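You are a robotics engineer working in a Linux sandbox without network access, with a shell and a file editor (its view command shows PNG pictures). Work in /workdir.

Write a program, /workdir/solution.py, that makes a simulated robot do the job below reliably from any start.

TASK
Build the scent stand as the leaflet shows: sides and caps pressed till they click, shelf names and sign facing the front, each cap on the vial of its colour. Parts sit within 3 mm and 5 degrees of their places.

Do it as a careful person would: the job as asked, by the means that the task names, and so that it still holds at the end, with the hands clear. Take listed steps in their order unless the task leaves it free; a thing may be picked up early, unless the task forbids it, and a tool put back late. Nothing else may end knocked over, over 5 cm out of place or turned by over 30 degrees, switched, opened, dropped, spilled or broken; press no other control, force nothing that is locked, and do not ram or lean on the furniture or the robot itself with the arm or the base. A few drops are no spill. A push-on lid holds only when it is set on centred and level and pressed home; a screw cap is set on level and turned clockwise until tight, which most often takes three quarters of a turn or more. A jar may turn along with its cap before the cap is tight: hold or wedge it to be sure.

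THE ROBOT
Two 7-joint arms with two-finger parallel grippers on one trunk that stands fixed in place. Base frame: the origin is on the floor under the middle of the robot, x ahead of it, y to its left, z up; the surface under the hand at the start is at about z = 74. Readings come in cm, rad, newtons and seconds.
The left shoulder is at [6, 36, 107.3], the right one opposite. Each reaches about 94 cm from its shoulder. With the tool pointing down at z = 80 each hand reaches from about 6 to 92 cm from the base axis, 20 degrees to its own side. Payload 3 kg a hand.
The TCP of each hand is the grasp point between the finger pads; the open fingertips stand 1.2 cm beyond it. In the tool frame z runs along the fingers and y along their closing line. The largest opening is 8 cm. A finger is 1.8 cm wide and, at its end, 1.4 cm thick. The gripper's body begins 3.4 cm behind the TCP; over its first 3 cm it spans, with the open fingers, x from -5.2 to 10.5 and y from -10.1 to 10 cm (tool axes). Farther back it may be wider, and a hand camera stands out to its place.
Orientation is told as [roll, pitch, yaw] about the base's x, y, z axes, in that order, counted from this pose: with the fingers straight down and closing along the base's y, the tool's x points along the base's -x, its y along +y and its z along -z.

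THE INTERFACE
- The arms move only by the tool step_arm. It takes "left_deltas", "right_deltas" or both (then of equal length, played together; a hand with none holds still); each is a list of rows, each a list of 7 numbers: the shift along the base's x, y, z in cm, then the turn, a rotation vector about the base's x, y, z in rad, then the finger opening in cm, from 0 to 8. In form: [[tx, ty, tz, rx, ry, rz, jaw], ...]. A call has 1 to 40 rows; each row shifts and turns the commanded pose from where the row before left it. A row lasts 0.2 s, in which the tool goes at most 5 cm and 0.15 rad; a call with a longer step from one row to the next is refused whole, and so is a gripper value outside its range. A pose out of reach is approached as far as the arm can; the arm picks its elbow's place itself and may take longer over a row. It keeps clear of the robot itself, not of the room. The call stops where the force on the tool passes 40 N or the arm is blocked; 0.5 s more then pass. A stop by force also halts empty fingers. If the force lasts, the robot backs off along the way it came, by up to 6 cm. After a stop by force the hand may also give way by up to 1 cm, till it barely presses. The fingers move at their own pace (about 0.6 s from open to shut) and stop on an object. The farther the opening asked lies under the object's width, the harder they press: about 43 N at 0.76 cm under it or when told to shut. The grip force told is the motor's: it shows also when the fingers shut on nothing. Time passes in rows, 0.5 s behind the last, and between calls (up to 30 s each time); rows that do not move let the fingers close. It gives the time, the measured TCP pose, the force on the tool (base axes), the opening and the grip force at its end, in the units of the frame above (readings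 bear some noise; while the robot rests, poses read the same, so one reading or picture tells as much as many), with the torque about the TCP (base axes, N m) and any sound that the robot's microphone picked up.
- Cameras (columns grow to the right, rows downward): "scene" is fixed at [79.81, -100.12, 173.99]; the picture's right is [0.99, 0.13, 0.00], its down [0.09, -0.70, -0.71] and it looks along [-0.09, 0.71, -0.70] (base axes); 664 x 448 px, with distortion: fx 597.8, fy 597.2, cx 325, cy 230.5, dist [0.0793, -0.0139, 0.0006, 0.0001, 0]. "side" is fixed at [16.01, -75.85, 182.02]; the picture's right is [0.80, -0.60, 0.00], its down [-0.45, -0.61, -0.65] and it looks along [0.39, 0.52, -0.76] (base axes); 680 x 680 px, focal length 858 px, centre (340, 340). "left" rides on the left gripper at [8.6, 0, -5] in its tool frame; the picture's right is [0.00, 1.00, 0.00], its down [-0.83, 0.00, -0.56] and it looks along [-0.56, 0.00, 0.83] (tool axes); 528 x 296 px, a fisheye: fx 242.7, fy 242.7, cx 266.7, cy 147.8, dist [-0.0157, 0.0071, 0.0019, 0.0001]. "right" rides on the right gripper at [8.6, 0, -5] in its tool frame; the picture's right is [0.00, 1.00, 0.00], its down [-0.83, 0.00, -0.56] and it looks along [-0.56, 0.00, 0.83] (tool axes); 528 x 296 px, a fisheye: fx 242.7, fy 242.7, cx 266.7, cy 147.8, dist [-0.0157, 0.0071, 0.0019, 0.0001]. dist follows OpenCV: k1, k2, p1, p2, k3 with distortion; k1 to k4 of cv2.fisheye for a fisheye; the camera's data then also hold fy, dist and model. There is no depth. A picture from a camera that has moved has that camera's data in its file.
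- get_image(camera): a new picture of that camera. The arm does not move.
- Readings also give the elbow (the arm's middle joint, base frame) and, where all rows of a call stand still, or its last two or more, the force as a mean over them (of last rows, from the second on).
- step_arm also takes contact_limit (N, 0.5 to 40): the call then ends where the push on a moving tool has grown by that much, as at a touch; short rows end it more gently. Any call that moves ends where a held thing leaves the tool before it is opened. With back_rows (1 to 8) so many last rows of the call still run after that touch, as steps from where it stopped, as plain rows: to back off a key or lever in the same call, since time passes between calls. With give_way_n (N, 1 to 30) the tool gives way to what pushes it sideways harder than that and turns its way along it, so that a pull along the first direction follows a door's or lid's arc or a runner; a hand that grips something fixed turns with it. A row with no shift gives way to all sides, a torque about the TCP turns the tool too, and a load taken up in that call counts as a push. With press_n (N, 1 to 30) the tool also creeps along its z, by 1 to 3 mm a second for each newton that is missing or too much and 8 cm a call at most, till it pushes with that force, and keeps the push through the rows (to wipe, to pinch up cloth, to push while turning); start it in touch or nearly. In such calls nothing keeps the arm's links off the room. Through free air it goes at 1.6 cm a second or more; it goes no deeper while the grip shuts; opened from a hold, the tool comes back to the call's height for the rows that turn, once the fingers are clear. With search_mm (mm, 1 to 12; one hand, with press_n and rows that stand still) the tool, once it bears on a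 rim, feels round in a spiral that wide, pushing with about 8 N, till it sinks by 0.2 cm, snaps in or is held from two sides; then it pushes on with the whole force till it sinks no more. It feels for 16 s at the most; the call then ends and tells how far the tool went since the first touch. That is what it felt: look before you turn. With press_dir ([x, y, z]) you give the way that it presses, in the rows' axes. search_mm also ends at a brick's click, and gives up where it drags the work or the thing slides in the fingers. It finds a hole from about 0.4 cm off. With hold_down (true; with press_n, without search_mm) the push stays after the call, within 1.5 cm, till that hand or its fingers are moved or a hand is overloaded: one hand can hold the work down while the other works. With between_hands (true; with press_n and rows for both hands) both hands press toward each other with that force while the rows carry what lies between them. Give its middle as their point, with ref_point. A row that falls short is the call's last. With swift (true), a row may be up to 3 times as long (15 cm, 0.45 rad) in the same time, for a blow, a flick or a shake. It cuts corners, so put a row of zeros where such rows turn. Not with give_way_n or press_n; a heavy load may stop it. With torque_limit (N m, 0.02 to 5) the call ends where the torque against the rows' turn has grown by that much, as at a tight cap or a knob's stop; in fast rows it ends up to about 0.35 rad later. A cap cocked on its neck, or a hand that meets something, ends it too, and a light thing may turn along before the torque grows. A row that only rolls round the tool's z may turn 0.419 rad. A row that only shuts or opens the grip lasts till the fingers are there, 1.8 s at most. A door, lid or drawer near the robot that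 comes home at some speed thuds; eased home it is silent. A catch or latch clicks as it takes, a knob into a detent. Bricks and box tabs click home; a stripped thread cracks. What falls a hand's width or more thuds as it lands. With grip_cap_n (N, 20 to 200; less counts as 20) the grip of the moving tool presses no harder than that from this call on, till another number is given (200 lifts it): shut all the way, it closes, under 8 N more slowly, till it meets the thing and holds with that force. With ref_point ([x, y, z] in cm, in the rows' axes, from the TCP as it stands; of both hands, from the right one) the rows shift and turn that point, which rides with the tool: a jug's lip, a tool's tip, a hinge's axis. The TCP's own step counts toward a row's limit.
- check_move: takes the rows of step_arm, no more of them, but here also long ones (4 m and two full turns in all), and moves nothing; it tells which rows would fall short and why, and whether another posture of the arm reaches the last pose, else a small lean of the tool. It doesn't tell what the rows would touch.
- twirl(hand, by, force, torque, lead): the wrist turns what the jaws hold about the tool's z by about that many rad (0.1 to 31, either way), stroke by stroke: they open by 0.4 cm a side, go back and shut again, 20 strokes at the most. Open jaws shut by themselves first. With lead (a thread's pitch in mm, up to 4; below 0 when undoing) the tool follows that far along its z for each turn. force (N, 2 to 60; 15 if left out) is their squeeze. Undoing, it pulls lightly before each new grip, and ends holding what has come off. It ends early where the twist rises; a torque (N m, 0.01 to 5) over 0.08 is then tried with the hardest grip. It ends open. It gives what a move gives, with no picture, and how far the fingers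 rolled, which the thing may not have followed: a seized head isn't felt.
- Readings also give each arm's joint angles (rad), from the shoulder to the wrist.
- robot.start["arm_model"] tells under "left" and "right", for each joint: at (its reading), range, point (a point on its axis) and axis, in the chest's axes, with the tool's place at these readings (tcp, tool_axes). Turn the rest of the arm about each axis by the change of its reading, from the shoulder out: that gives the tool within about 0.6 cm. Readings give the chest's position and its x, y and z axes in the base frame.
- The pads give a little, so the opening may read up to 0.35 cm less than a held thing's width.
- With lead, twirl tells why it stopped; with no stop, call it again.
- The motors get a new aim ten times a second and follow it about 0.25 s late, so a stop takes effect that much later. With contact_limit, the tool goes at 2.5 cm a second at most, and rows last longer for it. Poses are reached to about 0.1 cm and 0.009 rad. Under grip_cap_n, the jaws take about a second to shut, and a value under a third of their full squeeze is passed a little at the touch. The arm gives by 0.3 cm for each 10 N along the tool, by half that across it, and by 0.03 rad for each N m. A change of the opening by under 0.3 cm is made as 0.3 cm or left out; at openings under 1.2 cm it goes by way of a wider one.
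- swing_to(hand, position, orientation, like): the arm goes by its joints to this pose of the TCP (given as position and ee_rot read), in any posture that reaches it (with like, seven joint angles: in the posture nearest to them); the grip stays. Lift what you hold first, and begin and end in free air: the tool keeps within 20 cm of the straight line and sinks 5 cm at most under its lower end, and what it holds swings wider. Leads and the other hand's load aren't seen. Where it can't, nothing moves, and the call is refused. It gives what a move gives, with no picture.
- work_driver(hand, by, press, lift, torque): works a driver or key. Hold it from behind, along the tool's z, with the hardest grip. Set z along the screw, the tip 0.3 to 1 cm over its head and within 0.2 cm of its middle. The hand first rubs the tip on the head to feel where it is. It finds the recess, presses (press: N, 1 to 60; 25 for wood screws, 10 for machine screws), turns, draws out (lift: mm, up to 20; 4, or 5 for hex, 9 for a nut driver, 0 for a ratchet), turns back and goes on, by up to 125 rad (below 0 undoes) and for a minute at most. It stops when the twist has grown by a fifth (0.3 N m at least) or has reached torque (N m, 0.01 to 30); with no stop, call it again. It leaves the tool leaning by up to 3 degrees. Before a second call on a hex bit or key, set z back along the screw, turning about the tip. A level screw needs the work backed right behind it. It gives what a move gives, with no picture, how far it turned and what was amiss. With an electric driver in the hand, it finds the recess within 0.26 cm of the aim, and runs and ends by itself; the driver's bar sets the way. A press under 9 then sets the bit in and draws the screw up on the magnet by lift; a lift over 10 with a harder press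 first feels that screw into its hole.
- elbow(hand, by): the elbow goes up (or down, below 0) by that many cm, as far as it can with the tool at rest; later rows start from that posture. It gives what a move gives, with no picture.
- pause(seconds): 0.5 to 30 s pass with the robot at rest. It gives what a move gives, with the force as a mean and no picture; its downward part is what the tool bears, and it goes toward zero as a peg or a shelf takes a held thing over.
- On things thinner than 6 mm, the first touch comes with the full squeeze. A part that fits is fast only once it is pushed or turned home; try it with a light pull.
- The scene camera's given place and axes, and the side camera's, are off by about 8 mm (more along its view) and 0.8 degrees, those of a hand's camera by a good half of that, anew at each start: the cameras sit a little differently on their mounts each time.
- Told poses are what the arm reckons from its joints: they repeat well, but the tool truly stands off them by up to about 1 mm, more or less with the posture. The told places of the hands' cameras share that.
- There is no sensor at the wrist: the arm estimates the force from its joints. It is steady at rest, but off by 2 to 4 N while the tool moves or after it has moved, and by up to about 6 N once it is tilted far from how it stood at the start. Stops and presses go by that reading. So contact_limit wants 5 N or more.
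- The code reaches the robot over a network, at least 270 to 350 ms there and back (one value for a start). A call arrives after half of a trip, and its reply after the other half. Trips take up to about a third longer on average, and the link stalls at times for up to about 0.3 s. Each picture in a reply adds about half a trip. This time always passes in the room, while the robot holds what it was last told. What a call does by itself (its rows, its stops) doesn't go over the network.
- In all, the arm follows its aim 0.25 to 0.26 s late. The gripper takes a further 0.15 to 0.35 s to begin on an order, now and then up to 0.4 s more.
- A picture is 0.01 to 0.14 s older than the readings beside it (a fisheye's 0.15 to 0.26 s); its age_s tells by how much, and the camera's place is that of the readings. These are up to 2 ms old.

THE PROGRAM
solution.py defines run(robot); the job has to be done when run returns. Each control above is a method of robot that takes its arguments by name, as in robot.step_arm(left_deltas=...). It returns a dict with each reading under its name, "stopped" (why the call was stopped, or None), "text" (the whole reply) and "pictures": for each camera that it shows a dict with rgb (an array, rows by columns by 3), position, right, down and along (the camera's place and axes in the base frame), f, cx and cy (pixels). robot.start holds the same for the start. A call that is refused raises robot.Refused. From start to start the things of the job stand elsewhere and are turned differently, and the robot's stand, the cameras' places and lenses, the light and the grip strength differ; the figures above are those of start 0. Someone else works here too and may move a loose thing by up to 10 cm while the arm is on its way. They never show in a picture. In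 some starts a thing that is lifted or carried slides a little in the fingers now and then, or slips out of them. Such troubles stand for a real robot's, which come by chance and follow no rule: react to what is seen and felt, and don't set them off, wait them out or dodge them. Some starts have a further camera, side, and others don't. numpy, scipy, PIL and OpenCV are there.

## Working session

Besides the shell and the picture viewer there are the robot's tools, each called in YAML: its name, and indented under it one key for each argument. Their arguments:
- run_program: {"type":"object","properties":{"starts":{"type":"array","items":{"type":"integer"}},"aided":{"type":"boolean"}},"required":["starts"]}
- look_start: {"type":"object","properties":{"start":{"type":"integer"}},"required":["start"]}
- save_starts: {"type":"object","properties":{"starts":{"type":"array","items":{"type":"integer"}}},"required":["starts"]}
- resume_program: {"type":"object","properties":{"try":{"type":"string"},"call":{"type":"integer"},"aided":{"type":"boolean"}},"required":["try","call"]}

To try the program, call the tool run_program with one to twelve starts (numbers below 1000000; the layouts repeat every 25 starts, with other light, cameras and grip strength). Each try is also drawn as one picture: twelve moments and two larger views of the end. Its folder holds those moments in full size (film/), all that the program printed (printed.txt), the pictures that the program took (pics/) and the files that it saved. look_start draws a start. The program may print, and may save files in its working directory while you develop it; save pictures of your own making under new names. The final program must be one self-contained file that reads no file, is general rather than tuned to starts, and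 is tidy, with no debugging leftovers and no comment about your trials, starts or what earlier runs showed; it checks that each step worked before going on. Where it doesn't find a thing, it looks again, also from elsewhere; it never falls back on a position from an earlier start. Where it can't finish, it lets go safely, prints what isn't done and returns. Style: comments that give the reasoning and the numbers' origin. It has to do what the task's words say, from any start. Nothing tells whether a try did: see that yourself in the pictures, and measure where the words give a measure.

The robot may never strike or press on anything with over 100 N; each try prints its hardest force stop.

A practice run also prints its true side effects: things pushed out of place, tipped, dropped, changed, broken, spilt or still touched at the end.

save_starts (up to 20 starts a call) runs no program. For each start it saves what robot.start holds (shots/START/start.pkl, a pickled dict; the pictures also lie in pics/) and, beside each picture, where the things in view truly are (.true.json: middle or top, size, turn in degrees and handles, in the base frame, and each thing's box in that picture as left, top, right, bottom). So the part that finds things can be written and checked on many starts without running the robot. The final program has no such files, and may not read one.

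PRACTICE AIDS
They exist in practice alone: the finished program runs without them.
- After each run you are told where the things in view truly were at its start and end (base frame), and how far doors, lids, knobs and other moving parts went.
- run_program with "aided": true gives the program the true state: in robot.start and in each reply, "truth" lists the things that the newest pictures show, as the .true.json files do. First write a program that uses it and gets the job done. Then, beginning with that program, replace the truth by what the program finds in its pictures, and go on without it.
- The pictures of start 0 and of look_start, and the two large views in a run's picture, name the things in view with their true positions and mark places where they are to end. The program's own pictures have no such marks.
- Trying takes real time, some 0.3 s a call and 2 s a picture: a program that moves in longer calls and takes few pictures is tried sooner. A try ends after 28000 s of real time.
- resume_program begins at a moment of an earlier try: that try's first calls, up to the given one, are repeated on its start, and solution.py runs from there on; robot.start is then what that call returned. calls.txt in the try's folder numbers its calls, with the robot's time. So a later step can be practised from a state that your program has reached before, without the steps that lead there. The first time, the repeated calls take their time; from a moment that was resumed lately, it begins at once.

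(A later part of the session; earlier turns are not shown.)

```bash
cd /workdir && cat src/50_arm.py src/70_scene.py
```

```text
# ---------------------------------------------------------------------------
# The arms
# ---------------------------------------------------------------------------

class Trouble(Exception):
    """A step did not work; the message says how."""


class Link:
    """The robot, with its latest readings."""

    def __init__(self, robot):
        self.robot = robot
        self.readings = robot.start
        self.clicks = 0  # how many replies have told of one

    def call(self, control, **arguments):
        try:
            self.readings = getattr(self.robot, control)(**arguments)
        except self.robot.Refused as refusal:
            raise Trouble(f'the robot refused a move ({refusal})')
        self.clicks += any(line.startswith('heard') and 'snap' in line for line in self.readings['text'].splitlines())
        return self.readings


# The distance from shoulder to wrist (cm); the tool's roll on the last joint (rad); how far the tool is bent
# under the forearm (0 to 1); and the forearm's frame: at the wrist, x along it, y along the wrist's hinge.
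Posture = namedtuple('Posture', 'span roll crook forearm')


class Arm:
    """One arm: what it can reach, and straight moves of its tool."""

    ROW_SHIFT, ROW_TURN = 4.5, 0.14  # per row; the robot allows 5 cm and 0.15 rad
    ROWS = 40                        # per call
    STRAY, SWAY = 1.1, 0.25          # rad; how far aside the elbow may get on a long way, and once it was lifted
    TOUCH = 7.0                      # N; the force estimate is off by up to 4 N while the arm moves

    def __init__(self, link, side):
        self.link, self.side = link, side
        self.sign = 1 if side == 'left' else -1
        # High above the table and beyond the other hand's reach.  Nearer the trunk the upper arm would lean
        # back, and coming forward from there the shoulder may wind up against its stop.
        self.parking = pose((58, 68 * self.sign, 112), tool_axes(0))
        self.aim, self.jaw = self.pose, 8.0  # as last commanded
        self.load = self.hold = self.grip = None  # what the hand holds, its pose in the tool frame, and the Grip
        self.strained = False                # whether a push has left the commanded pose off the tool's
        start = link.robot.start
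        picture = start['pictures'][side]
        axes = Rotation.from_matrix(np.c_[picture['right'], picture['down'], picture['along']]).as_matrix()
        self.told_mount = inverse(self.pose) @ pose(picture['position'], axes)
        self.sight = unit(self.told_mount[:3, 2] - 0.1 * self.told_mount[:3, 1])  # a little away from the fingers
        self.mount = np.eye(4)  # where the camera truly sits, seen from its told place
        model = start['arm_model'][side]
        points, axes = np.array(model['point']), np.array(model['axis'])
        self.usual_joints = model['at']
        self.shoulder = points[0] + start['chest position']
        self.upper = np.linalg.norm(points[3] - points[0])
        self.fore = np.linalg.norm(points[4] - points[3])
        # The forearm's roll axis passes the elbow at an angle.
        self.fore_skew = np.arccos(abs(unit(points[4] - points[3]) @ axes[4]))
        told = np.array(model['tool_axes'])
        hand = told @ (np.array(model['tcp']) - points[4])  # from the wrist to the TCP, in tool axes
        self.hand_length, self.hand_offset = hand[2], np.hypot(*hand[:2])
        # The roll is the angle, about the tool's z, from the wrist's offset to the tool's -x.
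        roll = np.arctan2(hand[1], -hand[0])
        sense = np.sign(axes[6] @ told[2])
        self.roll_range = np.sort(roll + sense * (np.array(model['range'][6]) - model['at'][6]))

    def reading(self, name):
        return self.link.readings[f'{self.side}_{name}']

    @property
    def pose(self):
        axes = Rotation.from_euler('xyz', self.reading('ee_rot')).as_matrix() @ FINGERS_DOWN
        return pose(self.reading('position'), axes)

    def miss(self):
        """The shift and the turn from the commanded pose to the tool's."""
        return self.pose[:3, 3] - self.aim[:3, 3], turn_between(self.aim, self.pose)

    def posture(self, poses, swivel=0.0):
        """The posture for each of an array of tool poses, with the elbow up, or swung aside by `swivel` (rad)."""
        x, y, z, tcp = (poses[..., :3, k] for k in range(4))
        along, crooks = unit(tcp - self.shoulder) - 0.3 * UP, []
        for _ in range(6):  # the wrist's place and the forearm's direction depend on each other
            offset = unit(along - z * (along * z).sum(axis=-1, keepdims=True))
            wrist = tcp - self.hand_length * z - self.hand_offset * offset
            span = np.linalg.norm(wrist - self.shoulder, axis=-1, keepdims=True)
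            outward = (wrist - self.shoulder) / span
            upward = unit(UP - outward * outward[..., 2:])
            upward = upward * np.cos(swivel) + np.cross(upward, outward) * np.sin(swivel)
            droop = np.arccos(np.clip((span ** 2 + self.fore ** 2 - self.upper ** 2) / (2 * span * self.fore), -1, 1))
            along = outward * np.cos(droop + self.fore_skew) - upward * np.sin(droop + self.fore_skew)
            beside = np.cross(upward, outward)
            crooks.append((z * np.cross(beside, along)).sum(axis=-1) + 0.4 * np.abs((z * beside).sum(axis=-1)))
        crook = np.minimum(*crooks[-2:])  # near a straight wrist the two never settle, but flip to and fro
        roll = np.arctan2((offset * y).sum(axis=-1), -(offset * x).sum(axis=-1))
        middle = self.roll_range.mean()
        roll = middle + (roll - middle + np.pi) % (2 * np.pi) - np.pi
        hinge, forearm = unit(np.cross(along, z)), poses.copy()
        forearm[..., :3, :] = np.stack([along, hinge, np.cross(along, hinge), wrist], axis=-1)
        return Posture(span[..., 0], roll, crook, forearm)

    def forearm_points(self, poses, swivel):
        """Points of the forearm for each of an array of tool poses, with the elbow up and to either side."""
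        forearms = [self.posture(poses, aside).forearm for aside in (-swivel, 0, swivel)]
        return np.hstack([carried(forearm, FOREARM_POINTS) for forearm in forearms])

    def ease(self, poses):
        """How well each tool pose is within the arm's range: below 0 it is not, from 1 on with ease."""
        posture = self.posture(poses)
        to_stop = np.minimum(posture.roll - self.roll_range[0], self.roll_range[1] - posture.roll)
        to_other = np.min([np.linalg.norm((own - other * np.array([1, -1, 1]))[..., :2], axis=-1)
                           for own in (poses[..., :3, 3], posture.forearm[..., :3, 3])
                           for other in (self.shoulder, self.parking[:3, 3])], axis=0)
        spare = self.upper + self.fore - posture.span
        return np.min([(spare - 0.6) / 3,                     # a stretched arm is neither accurate nor fast
                       (posture.span - 27) / 8,               # nor can it fold up further
                       (to_stop - 0.1) / 0.3,                 # the last joint keeps off its stops
                       (to_other - 27) / 3,                   # two half grippers, and the robot's own margin
                       (posture.crook - 0.2) / 0.2], axis=0)  # a wrist that gets straight flips over

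    def way(self, start, end):
        """Poses along the straight way between two, as a function of the fraction gone, and the turn on it.

        The tool rolls the way round that keeps the last joint off its stops.
        """
        swing = swing_between(start[:3, 2], end[:3, 2])
        rest = (turn(swing) @ start[:3, :3]).T @ end[:3, :3]
        spin = np.arctan2(rest[1, 0], rest[0, 0])

        def at(fraction):
            axes = turn(swing * fraction) @ start[:3, :3] @ turn(UP * spin * fraction)
            return pose(start[:3, 3] + fraction * (end[:3, 3] - start[:3, 3]), axes)

        rolls = self.posture(np.array([at(fraction) for fraction in np.linspace(0, 1, 9)])).roll
        spin += rolls[-1] - np.unwrap(rolls)[-1]
        return at, np.hypot(np.linalg.norm(swing), spin)

    def rows_to(self, waypoints, pace):
        """Rows that take the commanded pose through the waypoints, easing in and out."""
        legs, start = [], self.aim
        for end in waypoints:
            at, angle = self.way(start, end)
            length = np.linalg.norm(end[:3, 3] - start[:3, 3])
            if length > 0.02 or angle > 0.001:
                legs.append((at, max(length / (pace * self.ROW_SHIFT), angle / self.ROW_TURN)))
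                start = end
        poses = [self.aim]
        for at, length in legs:
            count = int(np.ceil(length)) + (length > 2)
            weights = np.ones(count)
            if length > 2:
                weights[[0, -1]] = 0.5
            poses += [at(fraction) for fraction in np.cumsum(weights) / weights.sum()]
        return [[*(end[:3, 3] - start[:3, 3]), *turn_between(start, end), self.jaw]
                for start, end in zip(poses, poses[1:])], poses[1:]

    def step(self, rows, **options):
        rows = [[float(value) for value in row] for row in rows]
        reply = self.link.call('step_arm', **{self.side + '_deltas': rows}, **options)
        if reply['stopped']:
            self.aim = self.pose
        return reply

    def go(self, *waypoints, pace=1.0, **options):
        """Move through the waypoints; return why the robot stopped short, or None."""
        rows, poses = self.rows_to(waypoints, pace)
        for first in range(0, len(rows), self.ROWS):
            stopped = self.step(rows[first:first + self.ROWS], **options)['stopped']
            if stopped:
                return stopped
            self.aim = poses[min(first + self.ROWS, len(rows)) - 1]
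            # Out of reach is no stop to the robot.  A light touch bends the arm by less than this.
            shift, swing = self.miss()
            if np.linalg.norm(shift) > 0.8 or np.linalg.norm(swing) > 0.07:
                self.aim, self.strained = self.pose, True
                return 'fell short'
        return None

    def feel(self, goal):
        """Move till the tool touches something.  At 1.3 cm/s the jolt of a hard touch stays well under 40 N."""
        self.go(goal, pace=0.06, contact_limit=self.TOUCH)

    def take_bearings(self):
        """In free air the tool is where it was told to be, so its reading corrects what the rows have summed up.

        A single reading is off by the 0.1 cm and 0.009 rad to which poses are reached: it counts by half.
        """
        shift, swing = self.miss()
        share = 0.5 if np.linalg.norm(shift) < 0.2 and np.linalg.norm(swing) < 0.015 else 1
        self.aim = pose(self.aim[:3, 3] + share * shift, turn(share * swing) @ self.aim[:3, :3])

    def check_load(self, stopped=False):
        """Fingers that shut further than the pads give have lost their load, or caught it where it is thinner."""
        if stopped:  # they may not have had the time yet
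            self.set_jaw(0)
        if self.reading('opening') < self.grip.width - 0.8:
            thing, self.grip = self.load, self.grip._replace(width=self.set_jaw(0))
            if self.grip.width > 0.4:
                raise Trouble(f'the {thing.name} has shifted in the fingers')
            self.load = None
            raise Trouble(f'the {thing.name} slipped out of the fingers')

    def set_jaw(self, *openings):
        """Bring the fingers to each opening in turn, and give the one that they come to."""
        self.jaw = openings[-1]
        self.step([[0] * 6 + [opening] for opening in openings])
        return self.reading('opening')

    def press(self, force, rows, shift=np.zeros(3), **options):
        """Push straight down with a force (N) for some rows, in which the tool may shift."""
        self.strained = True
        self.step([[*(shift / rows), 0, 0, 0, self.jaw]] * rows, press_n=force, press_dir=[0, 0, -1], **options)

    def swing(self, goal, like):
        """Go by the joints, in the posture nearest to the joint angles `like`."""
        angles = Rotation.from_matrix(goal[:3, :3] @ FINGERS_DOWN).as_euler('xyz')
        stopped = self.link.call('swing_to', hand=self.side, position=goal[:3, 3].tolist(),
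                                 orientation=angles.tolist(), like=list(like))['stopped']
        self.aim, self.strained = self.pose if stopped else goal, False

    def relax(self):
        """A push leaves the commanded pose up to 2 cm beyond the tool's: command the pose that it has."""
        if self.strained:
            self.swing(shifted(self.pose, 0.1 * UP), self.reading('joint angles'))

    def lift_elbow(self):
        """Rows leave the elbow wherever the joints have least to do, but the plans count on it being up."""
        beside = unit(np.cross(UP, self.posture(self.aim).forearm[:3, 3] - self.shoulder))
        if abs((self.reading('elbow') - self.shoulder) @ beside) > 5:  # cm; at a usual span, this is the SWAY
            with suppress(Trouble):
                self.link.call('elbow', hand=self.side, by=self.upper)

    def way_out(self, tool):
        """Poses that draw the tool away from the other hand: back, and then off to its own side."""
        return np.array([shifted(backed(tool, 10), (0, self.sign * aside, 0)) for aside in (0, 5, 10, 15, 20)])

    def looking(self, eye, heading, lean):
        """The tool pose that puts the hand camera at `eye`."""
        axes = tool_axes(heading, lean)
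        return pose(eye - axes @ self.told_mount[:3, 3], axes)


# ---------------------------------------------------------------------------
# Keeping track of the scene
# ---------------------------------------------------------------------------

def area_around(point, reach):
    return np.clip(point[:2] + [[-reach], [reach]], *AREA)


class Scene:
    """The things on the table, and the moves that the arms make to look at them."""

    # Camera place, heading and lean for the left hand; the right hand's are their mirror images.
    # Together they see all of AREA from above, and its middle from four sides.
    SURVEY = (((50, 22, 118), 0, -22), ((40, 2, 104), 10, 8), ((64, -6, 106), 75, -8),
              ((62, 42, 108), -70, -2), ((80, 12, 112), -165, -12))
    # Qualities of a pose: worth a nearer look; better than any wrong thing gets; as good as a plain view gives.
    LIKELY, FOUND, SURE = 0.15, 0.3, 0.55
    NEAR_SLACK = (0.4, 0.4, 0.08, 0.002, 0.002, 0.03)  # told tool heights are off by up to 0.1 cm
    NEAR_REACHES = (12, 7, 4, 3)

    def __init__(self, robot):
        self.link = Link(robot)
        self.arms = [Arm(self.link, side) for side in ('right', 'left')]
        self.board, self.parts = make_kit()
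        self.rack = Thing('rack', rack_shape())
        self.room = self.planner = None
        self.shunned = []  # tool poses at which, or on the way to which, something went wrong

    def things(self, *without):
        """All whose place is known, but for some."""
        kit = [self.board, self.rack] + self.parts
        return [thing for thing in kit if thing.pose is not None and thing not in without]

    def when_due(self, part):
        """The other things as they will stand when a part's turn comes."""
        earlier = self.parts[:self.parts.index(part)]
        return self.things(part, *earlier) + [thing.at(thing.home) for thing in earlier]

    @property
    def stand(self):
        return [thing for thing in self.things() if thing.mounted]

    @property
    def loads(self):
        return [arm.load for arm in self.arms]

    @property
    def slots(self):
        """The poses of a side in the rack."""
        return [] if self.rack.pose is None else [self.rack.pose @ pose((x, 0, RACK_HEIGHT)) for x in RACK_SLOTS]

    def other(self, arm):
        return self.arms[arm is self.arms[0]]

    def move(self, arm, *waypoints, **options):
        """Move the tool and what it holds; any stop on the way is trouble."""
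        stopped = arm.go(*waypoints, **options)
        arm.take_bearings()
        if arm.load:
            arm.load.pose = arm.aim @ arm.hold
            arm.check_load(stopped)
        if stopped:
            self.shunned.append(waypoints[-1])
            raise Trouble(f'the {arm.side} arm {stopped}')

    def fly(self, arm, goal):
        """Go over everything to `goal`, or to as near above it as is clear."""
        load = np.zeros((0, 3))
        if arm.load:  # it may slide down in the fingers unnoticed
            load = np.vstack([apply(shifted(arm.hold, sag * UP), arm.load.shape.skin) for sag in (0, 1.5)])
        if self.planner:
            waypoints = self.planner.route(arm, goal, self.things(*self.loads), load)
        else:  # nothing is known of the table yet: keep well above it
            waypoints = [shifted(arm.aim, max(0, 106 - arm.aim[2, 3]) * UP), goal]
        self.move(arm, *waypoints, pace=0.7 if arm.load else 1)

    def park(self, arm):
        if np.linalg.norm(arm.aim[:3, 3] - arm.parking[:3, 3]) > 1:
            self.fly(arm, arm.parking)

    def travel(self, arm, goal):
        """Fly, once the other arm has made way."""
        self.park(self.other(arm))
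        self.fly(arm, goal)

    def look(self, arm):
        picture = self.link.robot.get_image(camera=arm.side)['pictures'][arm.side]
        return View(arm, picture, arm.pose, arm.reading('opening'))

    def look_from(self, arm, tool):
        arm.jaw = 8.0
        self.travel(arm, tool)
        return self.look(arm)

    def look_at(self, points, distances, count, arms=None, normal=None, unlike=()):
        """Up to `count` views of some points, from different sides."""
        views, arms = [], [arm for arm in arms or self.arms if not arm.load]
        for _ in range(count):
            viewpoint = self.planner.viewpoint(points, self.things(), arms, distances, normal, [*unlike, *views])
            views += [self.look_from(*viewpoint)] if viewpoint else []
        return views

    def overview(self):
        """Views of the whole table."""
        return [self.look_from(arm, arm.looking(np.multiply(eye, (1, arm.sign, 1)), heading * arm.sign, lean))
                for arm in self.arms if not arm.load for eye, heading, lean in self.SURVEY]

    def find(self, thing, views, area=AREA):
        """Search the views for a thing that stands upright; give the quality.  One that is not found has no pose."""
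        found, where = best_of(search(thing, views, self.room, self.things(thing), area, pose(TABLE * UP)))
        thing.pose = where if found > self.FOUND else None
        return found * (found > self.FOUND)

    def find_rack(self, views, area=AREA):
        """While both sides stand in the rack, the three are found more surely together."""
        sides, loaded = self.parts[:2], Thing('rack', rack_shape(loaded=True))
        if all(side.pose is None for side in sides) and self.find(loaded, views, area):
            self.rack.pose = loaded.pose
            # The side next to the board is taken first, so that it is out of the way of the other.
            for side, place in zip(sides, sorted(self.slots, key=lambda place: place[1, 3])):
                side.pose = place
        else:
            self.find(self.rack, views, area)

    def survey(self):
        """Find the whole kit, and learn how the hand cameras sit on their mounts."""
        views = self.overview()
        self.room = Room(views)
        # The large flat parts come first: the cameras' first correction rests on them.  Those that are
        # not sure yet are searched for again with the corrected cameras.
        planks = [self.board] + [part for part in self.parts if part.kind == 'shelf']
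        unsure = [thing for thing in planks if self.find(thing, views) < self.SURE]
        self.calibrate(views)
        for thing in unsure:
            self.find(thing, views)
        self.find_rack(views)
        for part in self.parts:
            if part.pose is None:
                self.find(part, views)
        self.calibrate(views)
        self.room.carve(views, self.things())
        self.planner = Planner(self.arms, self.room, self.shunned)
        for thing in [self.board] + self.parts:
            if thing.pose is None:
                self.seek(thing, views)
        # Near views from all sides tell a camera's offset from that of the things it sees.
        near = [view for arm in self.arms for view in self.look_at(self.board.middle[None] + UP, (20, 24), 3, [arm])]
        self.calibrate(views + near)
        for thing in self.things():
            if not thing.round:
                self.tell_faces(thing, views + near, 'z')
        self.calibrate(views + near)
        self.room.carve(near, self.things())

    def calibrate(self, views):
        bodies = [Body([thing], ON_TABLE) for thing in self.things()]
        fit(views, bodies, self.things(), (8, 6, 4, 3, 2.5), calibrate=True)

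    def tell_faces(self, thing, views, axes, last=None):
        """Turned over about one of `axes`, most parts keep their outline: marks and pockets tell the true way."""
        if not thing.shape.mark:
            return
        ways, more = [thing.at(way) for way in flips(thing, axes)], []
        normal, ink, blank, _ = thing.shape.mark
        edges = [edge_evidence(way, views, self.things(thing)) if 'x' in axes else 0 for way in ways]
        # Deep shade can make a mark look blank.  In doubt a part is the right way up; and if it is still in its
        # `last` place, it takes two clear views to show that it is not turned as it was.
        odds = [0.5 * way.pose[2, 2] + 2 * (last is not None and way.gap_to(last) < 1) for way in ways]
        for attempt in range(5):
            evidence = np.add(edges, [mark_evidence(way, views + more, self.things()) for way in ways])
            order = np.argsort(-evidence - odds, kind='stable')
            if evidence[order[0]] - evidence[order[1]] > 1.5 or attempt == 4:
                break
            way = ways[order[attempt % 2]]
            more += self.look_at(apply(way.pose, np.vstack([ink, blank])[::5]), (20, 25, 31), 1,
                                 normal=way.pose[:3, :3] @ normal, unlike=more[:-1])
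        thing.pose = ways[order[0]].pose

    def sightings(self, thing, views, last):
        """Near looks at the places where a thing may lie: first by these views, around its `last` pose, then by
        new ones of the whole table.  Each gives a quality, a pose, and the views that it rests on."""
        hints = [] if last is None else [last] + [thing.home] * bool(thing.bearers)
        if thing.kind == 'side':
            hints += [slot @ pose(axes=about('z', yaw)) for slot in self.slots for yaw in (0, 180)]
        others, reach = self.things(thing), thing.shape.radius
        for everywhere in (False, True):
            views = views + self.overview() if everywhere else views
            area = AREA if everywhere or last is None else area_around(apply(last, thing.shape.middle), 22)
            finds, tried = search_fallen(thing, views, self.room, others, area, hints), []
            for found, where in sorted(finds, key=lambda find: -find[0]):
                middle = thing.at(where).middle
                if found < self.LIKELY or len(tried) == 3:
                    break
                if any(np.linalg.norm(middle - other) < 2 + reach / 2 for other in tried):
                    continue
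                tried.append(middle)
                thing.pose = where  # the arm has to keep clear of it
                near = self.look_at(apply(where, thing.shape.skin[::9]), (20 + reach, 26 + reach), 3)
                spot, seen = area_around(middle, reach + 4), views + near
                yield *best_of(search_fallen(thing, seen[-5:], self.room, others, spot, [where])), seen

    def seek(self, thing, views, last=None):
        """Find a thing, however it lies.  Other things of its colour may look like it: in doubt the search goes on."""
        best = self.FOUND, None, None
        for sighting in self.sightings(thing, views, last):
            best = best_of([best, sighting])
            thing.pose = best[1]
            if best[0] > self.SURE:
                break
        if thing.pose is None:
            raise Trouble(f'the {thing.name} is not to be found')
        self.tell_faces(thing, best[2], 'xyz', last)

    def refit(self, things, views):
        """Let the views correct where things that move as one stand; tell whether they are there at all."""
        body, before = Body(things, self.NEAR_SLACK), [thing.pose for thing in things]
        fit(views, [body], self.things(), self.NEAR_REACHES)
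        # What is there meets two thirds of its edges or more, what is not meets a fifth by chance.
        there = body.support > 0.5 and body.weakest > 0.3
        for thing, old in zip(things, before):
            thing.pose = thing.pose if there else old
        return there

    def is_there(self, thing, views):
        """False if the views show a thing's place without it; an empty place has a quality of up to 0.2."""
        return (shown_share(thing, views, self.things()) < 0.1
                or quality(thing.at(thing.pose), views, self.things(thing), np.repeat([0.1, 0.02], 3), (3, 2.5)) > 0.25)

    def follow_stand(self, views):
        """Correct where the stand is.  If it was moved, its uppermost plank shows where to; it does not turn round."""
        if self.refit(self.stand, views):
            return
        top = [thing for thing in self.stand if thing.kind in ('board', 'shelf')][-1]
        area = area_around(top.middle, 25)
        found, where = best_of(search(top, views, self.room, self.things(*self.stand), area, top.pose))
        if found > self.LIKELY:
            motions = [way @ inverse(top.pose) for way in flips(top.at(where), 'z')]
            motion = max(motions, key=np.trace)
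            for thing in self.stand:
                thing.pose = motion @ thing.pose
        if not self.refit(self.stand, views):
            raise Trouble('the stand is not to be found')

    def review(self, centre, lost=()):
        """Look at a place from four sides, check all that should be there, and seek what is not, or is `lost`."""
        last = {thing: thing.pose for thing in lost}
        for thing in last:
            thing.pose = None
        place = np.r_[centre[:2], TABLE + 3] + lattice((-8, -8, 0), (8, 8, 0), 4)
        views = self.look_at(place, (32, 38), 4) or self.overview()
        near = [thing for thing in self.things(*self.loads) if np.linalg.norm((thing.middle - centre)[:2]) < 22]
        if self.board in near:
            self.follow_stand(views)
        for thing in reversed(near):
            # Board and sides were checked as one.  A capped vial shows little of itself, but its cap shows well.
            vouched = [self.board] + [part.bearers[0] if part.round else part for part in self.stand if part.clicks]
            if thing not in vouched and not self.is_there(thing, views):
                last[thing], thing.pose, thing.mounted = thing.pose, None, False
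        if self.rack in last:  # first, as sides may stand in it; it is only an obstacle, so not worth a longer search
            self.find_rack(views, area_around(last.pop(self.rack)[:3, 3], 22))
        for thing, old in last.items():
            if thing.pose is None:
                self.seek(thing, views, old)
        self.room.carve(views, self.things())
```

```bash
cd /workdir && cat src/60_planner.py
```

```text
# ---------------------------------------------------------------------------
# Planning: which hand takes a part how, and the way there
# ---------------------------------------------------------------------------

class Relief:
    """The height of the highest thing over each spot.  What clears it can also come straight down."""

    STEP = 0.2
    TILE = lattice((-0.3, -0.3, 0), (0.3, 0.3, 0), 1)  # fills the space between skin samples

    def __init__(self, room, things):
        size = np.round((AREA[1] - AREA[0]) / self.STEP).astype(int) + 1
        heights = np.zeros(size, np.float32)
        solids = []
        for thing in things:
            if np.abs(thing.pose[2, :3]).max() > 0.99:
                solids += [apply(thing.pose, corners) for corners in thing.shape.hulls]
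            else:  # it slopes
                solids += list(apply(thing.pose, thing.shape.skin)[:, None] + self.TILE)
        for solid in sorted(solids, key=lambda solid: solid[:, 2].max()):
            outline = np.round((solid[:, :2] - AREA[0]) / self.STEP).astype(np.int32)[:, ::-1]
            cv2.fillConvexPoly(heights, cv2.convexHull(outline), float(solid[:, 2].max()))
        clutter = cv2.resize(np.float32(room.clutter), tuple(size[::-1]), interpolation=cv2.INTER_NEAREST)
        self.grown = {0: np.maximum(heights, clutter * (clutter > TABLE))}

    def cells(self, points):
        cells = ((points[..., :2] - AREA[0]) / self.STEP + 0.5).astype(int)
        cells = np.clip(cells, 0, np.array(self.grown[0].shape) - 1)
        return cells[..., 0], cells[..., 1]

    def shortfall(self, points, margin):
        """How far each set of points must rise to keep `margin` beside things and half of it above them."""
        if margin not in self.grown:
            width = 2 * int(np.ceil(margin / self.STEP - 0.3)) + 1
            disc = cv2.getStructuringElement(cv2.MORPH_ELLIPSE, (width, width))
            self.grown[margin] = cv2.dilate(self.grown[0], disc) + margin / 2
        return (self.grown[margin][self.cells(points)] - points[..., 2]).max(axis=-1)

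    def room_for(self, points, margins):
        """For each set of points, the share of the margins that it keeps."""
        kept = np.ones(len(points), bool)
        share = np.zeros(len(points))
        for margin in margins:
            kept[kept] = self.shortfall(points[kept], margin) < 0
            share += kept / len(margins)
        return share

    def distance_to(self, height):
        """For each spot, how far it is from anything that reaches above a height."""
        return ndimage.distance_transform_edt(self.grown[0] <= height) * self.STEP


# For each arm and grip: the best tool pose; its score, which is the tightest of its margins, below 0 if there
# is no such pose and 1 if all are ample; and its merit, which also tells ample ones apart.
Stances = namedtuple('Stances', 'tools scores merits')
# An arm takes a part with a grip at the tool pose `pick` and brings the tool to `place`, and so the part to
# `goal`.  If there is a `second` grip, the other hand takes it over there.
Plan = namedtuple('Plan', 'score arm grip pick place goal second', defaults=(None, None))


class Planner:
    FINGER_MARGINS = (0.15, 0.35, 0.55)       # the fingers' shape is known well,
    BODY_MARGINS = (0.2, 0.4, 0.6, 1.0, 1.6)  # the body's and the forearm's less so
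    TRAVEL_MARGIN = 3.0
    TRAVEL_FLOOR = TABLE + VIAL_HEIGHT + 1  # clears a vial that someone has moved into the way
    STEEPEST = 56  # degrees from the vertical; beyond it the gripper's body meets the table
    STAGE = np.array([[30, -40], [70, 40]])  # where parts may be set down: both hands reach most of it
    MEETING = np.array([50, 0, 115])         # where parts change hands: a gripper's width above the finished stand

    def __init__(self, arms, room, shunned):
        self.arms, self.room, self.shunned = arms, room, shunned

    def mishaps(self, tools):
        """For each tool pose, how often something went wrong within 3 cm and 30 degrees of it, at any height."""
        gaps = [tools - shunned for shunned in self.shunned]
        return sum((np.linalg.norm(gap[..., :2, 3], axis=-1) < 3)
                   & (np.linalg.norm(gap[..., :3, :3], axis=(-2, -1)) < 0.7) for gap in gaps)

    def gripper_room(self, tools, opening, around, with_thing):
        """The share of its margins that the gripper keeps; only the fingers may come near the thing itself."""
        fingers, body = carried(tools, finger_points(opening)), carried(tools, BODY_POINTS)
        off_table = (fingers[..., 2].min(axis=1) > TABLE + 0.17) & (body[..., 2].min(axis=1) > TABLE + 0.3)
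        return off_table * np.minimum(around.room_for(fingers, self.FINGER_MARGINS),
                                      with_thing.room_for(body, self.BODY_MARGINS))

    def forearm_room(self, tools, arm, relief):
        forearm = arm.forearm_points(tools, arm.SWAY)
        return relief.room_for(forearm, self.BODY_MARGINS) * (forearm[..., 2].min(axis=1) > TABLE + 1)

    def stances(self, thing, others, grips):
        """How well each arm can hold a thing with each of the grips, where it stands among the others."""
        spins = np.array([pose(axes=about('z', spin)) for spin in (range(0, 360, 15) if thing.round else [0])])
        tools = thing.pose @ spins @ np.array([grip.tool for grip in grips])[:, None]
        tilt = tilt_of(-tools[..., :3, 2])
        # The fingers close level, as far as the part lets them: a round one always does, to within half a spin.
        worth = (tilt < self.STEEPEST) & (np.abs(tools[..., 2, 1]) < (0.13 if thing.round else 0.63))
        eases, rooms = np.full((2, len(self.arms), *worth.shape), -1.0)
        for ease, arm in zip(eases, self.arms):
            ease[worth] = np.minimum(arm.ease(tools[worth]), arm.ease(tools[worth] + pose(5 * UP, np.zeros((3, 3)))))
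        worth &= eases.max(axis=0) > 0
        openings = np.array([grip.opening for grip in grips])[:, None]
        around, with_thing = Relief(self.room, others), Relief(self.room, others + [thing])
        for opening in np.unique(openings[worth.any(axis=1)]):
            these = worth & (openings == opening)
            rooms[:, these] = in_batches(self.gripper_room, tools[these], 200, opening, around, with_thing)
        for room, ease, arm in zip(rooms, eases, self.arms):
            these = (room > 0) & (ease > 0)
            room[these] = np.minimum(room[these], in_batches(self.forearm_room, tools[these], 200, arm, with_thing))
        scores = np.minimum(np.minimum(eases, 1), rooms)
        merits = scores + 0.1 * np.minimum(eases, 2) + 0.1 * rooms - 0.3 * (tilt / 60) ** 2
        merits -= 0.6 * self.mishaps(tools)  # what is in the way there may be unknown, so another stance is tried first
        merits[scores <= 0] = -np.inf
        best = (*np.indices(merits.shape[:2]), merits.argmax(axis=2))
        return Stances(tools[best[1:]], scores[best], merits[best])

    def join(self, grips, picks, places, goal):
        """The best plan in which one arm keeps one grip from pick to place, or None."""
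        scores = np.minimum(picks.scores, places.scores)
        if scores.max(initial=0) <= 0:
            return None
        merits = scores + picks.merits + places.merits - [2 * grip.flaw for grip in grips]
        best = np.unravel_index(merits.argmax(), merits.shape)
        return Plan(scores[best], self.arms[best[0]], grips[best[1]], picks.tools[best], places.tools[best], goal)

    def homeward(self, thing, others):
        """A function that gives the best plan from any pose of a thing to its home; only firm grips will do."""
        grips = [grip for grip in grips_for(thing.at(thing.home)) if grip.flaw < 0.8]
        places = self.stances(thing.at(thing.home), others, grips)
        if places.scores.max() <= 0:
            return lambda start: None
        grips, places = self.feasible(grips, places)
        return lambda start: self.join(grips, self.stances(thing.at(start), others, grips), places, thing.home)

    @staticmethod
    def feasible(grips, stances):
        kept = np.flatnonzero(stances.scores.max(axis=0) > 0)
        return [grips[k] for k in kept], Stances(*(values[:, kept] for values in stances))

    def picks(self, thing, others):
        """The grips with which a thing can be taken where it is, and their stances."""
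        grips = grips_for(thing)
        return self.feasible(grips, self.stances(thing, others, grips))

    def holding(self, arm):
        """The same for a thing that an arm holds already.  The fingertips may touch down just before it does."""
        scores = np.array([[1 if other is arm else -np.inf] for other in self.arms])
        grip = arm.grip._replace(tool=backed(inverse(arm.hold), 0.3))
        return [grip], Stances(np.array([[arm.aim]] * 2), scores, scores)

    def staging(self, thing, others, grips, picks, then, axes=None):
        """The best plan to set a thing down on a free spot; or None.

        It stands upright and can go home from there, among the things that will be there `then`.
        If it is to rest as in `axes` instead, it need only be possible to take it again.
        """
        def retaking(spot):
            stances = self.stances(thing.at(spot), then, grips)
            return self.join(grips, stances, stances, spot)

        rest = resting(thing.shape, np.eye(3) if axes is None else axes)
        if not any(tilt_of(-rest[:3, :3] @ grip.tool[:3, 2]) < self.STEEPEST or thing.round for grip in grips):
            return None
        relief = Relief(self.room, others + then + [thing])
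        yaws = [0] if thing.round and rest[2, 2] > 0.9 else range(0, 360, 45)
        spots = np.array([pose(spot, about('z', yaw)) @ rest
                          for spot in plane(self.STAGE, 0, 2.5).reshape(-1, 3) for yaw in yaws])
        feet = carried(spots, thing.shape.skin[::7])
        free, open_air = (relief.distance_to(height)[relief.cells(feet)].min(axis=1) for height in (TABLE, TABLE + 5))
        inland = self.room.from_edge(feet).min(axis=1)
        fits = (free > 2) & (inland > 4)
        # Roomy spots first; then those from which it can't topple off the table, before the robot and near its home.
        cost = (np.linalg.norm(spots[:, :2, 3] - (thing.home[:2, 3] + (40, 0)) / 2, axis=1) / 4 - np.minimum(free, 5)
                - np.minimum(open_air, 12) / 2 - np.minimum(inland, 2 * thing.shape.high[2]) / 2)
        onward = self.homeward(thing, then) if axes is None else retaking
        best = None
        for count, spot in enumerate(spots[fits][np.argsort(cost[fits])][:200:3]):
            legs = [self.join(grips, picks, self.stances(thing.at(spot), others, grips), spot)]
            legs += [onward(spot)] if legs[0] else []
            if all(legs) and (best is None or min(leg.score for leg in legs) > best.score):
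                best = legs[0]._replace(score=min(leg.score for leg in legs))
            if best and best.score > 0.75 - 0.02 * count:  # the longer the search, the less is asked
                break
        return best

    def dragging(self, thing, others):
        """A plan that slides a thing, by up to 9 cm, to where it can be taken best; or None."""
        def access(place):
            return self.picks(thing.at(place), others)[1].merits.max(initial=0)

        drags, relief, options = drags_for(thing), Relief(self.room, others), []
        drags, picks = self.feasible(drags, self.stances(thing, others, drags))
        if not drags:
            return None
        points, margin = apply(thing.pose, thing.shape.skin), 0.4
        if relief.shortfall(points, margin) > 0:  # it touches something already
            points, margin = core_of(thing), 0
        for heading in range(0, 360, 30):
            shifts = spaced(0.5, 9, 0.5)[:, None] * about('z', heading)[:, 0]
            way = points + shifts[:, None]
            free = (relief.shortfall(way, margin) < 0) & (self.room.from_edge(way).min(axis=1) > 2)
            for shift in shifts[np.minimum.accumulate(free)][::-6]:
                goal = shifted(thing.pose, shift)
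                plan = self.join(drags, picks, self.stances(thing.at(goal), others, drags), goal)
                if plan:  # a tight stance, a poor hold and a long way count against it
                    cost = max(0.5 - plan.score, 0) + 0.05 * plan.grip.flaw + 0.01 * np.linalg.norm(shift)
                    options.append((access(goal) - cost, plan))
        merit, plan = best_of(options)
        return plan if merit > access(thing.pose) else None

    def over_open_table(self, arm, things):
        """A tool pose, pointing down, over the spot within an arm's reach that is farthest from everything."""
        relief, spots = Relief(self.room, things), plane(self.STAGE, TABLE + 10, 2.5).reshape(-1, 3)
        tools = np.array([pose(spot, FINGERS_DOWN) for spot in spots])
        usable = (arm.ease(tools) > 0.5) * (self.room.from_edge(spots) > 10)
        return tools[np.argmax(usable * relief.distance_to(TABLE)[relief.cells(spots)])]

    def hand_over(self, thing, grips, picks):
        """The best plan to pass a thing to the other hand so that this can stand it upright; or None."""
        if not grips:
            return None
        upright = resting(thing.shape, np.eye(3))
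        seconds = [grip._replace(tool=pose(axes=about('z', spin)) @ grip.tool) for grip in plain_grips(thing.shape)
                   if tilt_of(-grip.tool[:3, 2]) < 41 and abs(grip.tool[2, 1]) < 0.1
                   and apply(upright @ grip.tool, finger_points(grip.opening))[:, 2].min() > TABLE + 0.2
                   and apply(upright @ grip.tool, BODY_POINTS)[:, 2].min() > TABLE + 1
                   for spin in (range(0, 360, 15) if thing.round else [0])]
        firsts = np.argwhere(picks.scores > 0)
        tools = inverse(thing.pose) @ picks.tools[tuple(firsts.T)]
        facing = -tools[:, :3, 2] @ np.array([grip.tool[:3, 2] for grip in seconds]).T
        merits = ((picks.merits[tuple(firsts.T)] - [grips[k].flaw for k in firsts[:, 1]])[:, None]
                  - [grip.flaw + (tilt_of(-grip.tool[:3, 2]) / 60) ** 2 for grip in seconds] + np.minimum(facing, 0.6))
        pairs = np.argwhere(facing > 0.15)  # hands less than 100 degrees apart bring the forearms too near
        # Neighbouring pairs fail alike, so chance spreads the trials, the better pairs tending to come first.
        order = np.argsort(-merits[tuple(pairs.T)] - np.random.default_rng(0).gumbel(0, 0.12, len(pairs)))
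        for first, second in pairs[order[:1500]]:
            (arm, index), grip = firsts[first], seconds[second]
            hands = (tools[first], grips[index]), (grip.tool, grip)
            if all(self.apart(*one, other[1], [backed(other[0], by) for by in (0, 2, 5, 10)])
                   for one, other in (hands, hands[::-1])):
                goal = self.meeting(thing, self.arms[::1 - 2 * arm], hands)
                if goal is not None:
                    return Plan(picks.scores[arm, index], self.arms[arm], grips[index], picks.tools[arm, index],
                                goal @ tools[first], goal, grip)
        return None

    @staticmethod
    def apart(tool, grip, other_grip, other_tools):
        """Whether an open gripper, at each of `other_tools`, keeps clear of one that is shut with `grip` at `tool`."""
        frames = inverse(tool) @ np.array(other_tools)
        # Both arms are good to 0.1 cm; the bodies' shapes are known less well than the fingers'.
        for points, margin in ((finger_points(other_grip.opening), 0.3), (BODY_POINTS, 1.0)):
            points = carried(frames, points)
            if any(box_distance(points, *box).min() < max(margin, least)
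                   for boxes, least in ((finger_boxes(grip.width), 0), (BODY_BOXES, 0.7)) for box in boxes):
                return False
        return True

    def meeting(self, thing, arms, hands):
        """The pose in which two arms best hold a thing between them, each coming from its own side; or None."""
        goals = np.tile(np.eye(4), (1500, 1, 1))
        goals[:, :3, :3] = Rotation.random(len(goals), 0).as_matrix()
        goals[:, :3, 3] = self.MEETING - goals[:, :3, :3] @ thing.shape.middle
        merits = np.min([np.minimum(arm.ease(goals @ tool), -3 * arm.sign * (goals @ tool)[:, 1, 2] - 1)
                         for arm, (tool, _) in zip(arms, hands)], axis=0)
        for goal in goals[np.argsort(-merits)[:min(6, np.sum(merits > 0.4))]]:
            ways = [arm.way_out(goal @ tool) for arm, (tool, _) in zip(arms, hands)]
            if all(arm.ease(way).min() > 0.3 and self.apart(goal @ other[0], other[1], own[1], way)
                   for arm, way, own, other in zip(arms, ways, hands, hands[::-1])):
                return goal
        return None

    @staticmethod
    def bulk(arm, tools, load=np.zeros((0, 3)), opening=8.0):
        """Points of gripper, load and forearm, for each of an array of tool poses on the way."""
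        return np.hstack([carried(tools, np.vstack([BODY_POINTS, finger_points(opening), load])),
                          arm.forearm_points(tools, arm.STRAY)])

    def route(self, arm, goal, things, load):
        """Waypoints that take the tool over everything to `goal`, or to as near above it as is clear.

        Where a leaning tool would straighten the wrist on the way, it is carried pointing down.
        """
        relief, at, routes = Relief(self.room, things), arm.way(arm.aim, goal)[0], []
        for fractions in ((), (0.5,), (0.2, 0.8)):
            stops = [pose(tool[:3, 3], turn(swing_between(tool[:3, 2], -UP)) @ tool[:3, :3])
                     for tool in map(at, fractions)]
            waypoints, ease = [arm.aim], 0
            for stop in stops + [goal]:
                corners, tools = self.leg(arm, waypoints[-1], stop, relief, load)
                waypoints, ease = waypoints + corners, min(ease, arm.ease(tools).min())
            if ease > -0.1:
                return waypoints
            routes.append((ease - 0.1 * len(stops), waypoints))
        return max(routes, key=lambda route: route[0])[1]

    def leg(self, arm, start, end, relief, load):
        """The corners of a taut string over all that is in the way, and the poses along it."""
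        tools = np.array(list(map(arm.way(start, end)[0], np.linspace(0, 1, 41))))
        points = self.bulk(arm, tools, load, arm.jaw)
        rise = np.maximum(relief.shortfall(points, self.TRAVEL_MARGIN), self.TRAVEL_FLOOR - points[..., 2].min(axis=1))
        heights = tools[:, 2, 3] + np.maximum(rise, 0)
        corners = [0]
        while corners[-1] < len(tools) - 1:
            rest = heights[corners[-1] + 1:] - heights[corners[-1]]
            slopes = rest / np.arange(1, len(rest) + 1)
            corners.append(corners[-1] + 1 + np.flatnonzero(slopes > slopes.max() - 0.03)[-1])
        tools[:, 2, 3] = np.interp(range(len(tools)), corners, heights[corners])
        return list(tools[corners]), tools

    def viewpoint(self, points, things, arms, distances, normal, unlike):
        """The arm and tool pose that see some points best: near, unhidden, and face on to `normal`; or None.

        From each earlier view in `unlike` it had best be turned by 100 degrees, and 30 degrees round the points.
        """
        middle, relief = points.mean(axis=0), Relief(self.room, things)
        best = 0, None
        for arm in arms:
            tools = np.array([arm.looking(middle - distance * tool_axes(heading, lean) @ arm.sight, heading, lean)
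                              for heading in range(0, 360, 20) for lean in (-25, -10, 5, 20) for distance in distances])
            tools = tools[(arm.ease(tools) > 0.5) & (self.mishaps(tools) < 2)]
            bulk = self.bulk(arm, tools)
            clear = (relief.shortfall(bulk, self.TRAVEL_MARGIN) < 0) & (bulk[..., 2].min(axis=1) > self.TRAVEL_FLOOR)
            for tool in tools[clear]:
                eye = apply(tool, arm.told_mount[:3, 3])
                merit = (1 if normal is None else unit(eye - middle) @ normal) / np.linalg.norm(eye - middle)
                for view in unlike:
                    parallax = np.linalg.norm(unit(eye - middle) - unit(view.camera[:3, 3] - middle))
                    merit *= min(1, np.linalg.norm(turn_between(view.tool, tool)) / 1.8 + 0.05) * min(1, parallax + 0.5)
                if merit > best[0]:
                    merit *= 0.05 + 0.95 * unhidden(eye, points, things).mean() ** 2
                    best = max(best, (merit, (arm, tool)), key=lambda option: option[0])
        return best[1]
```

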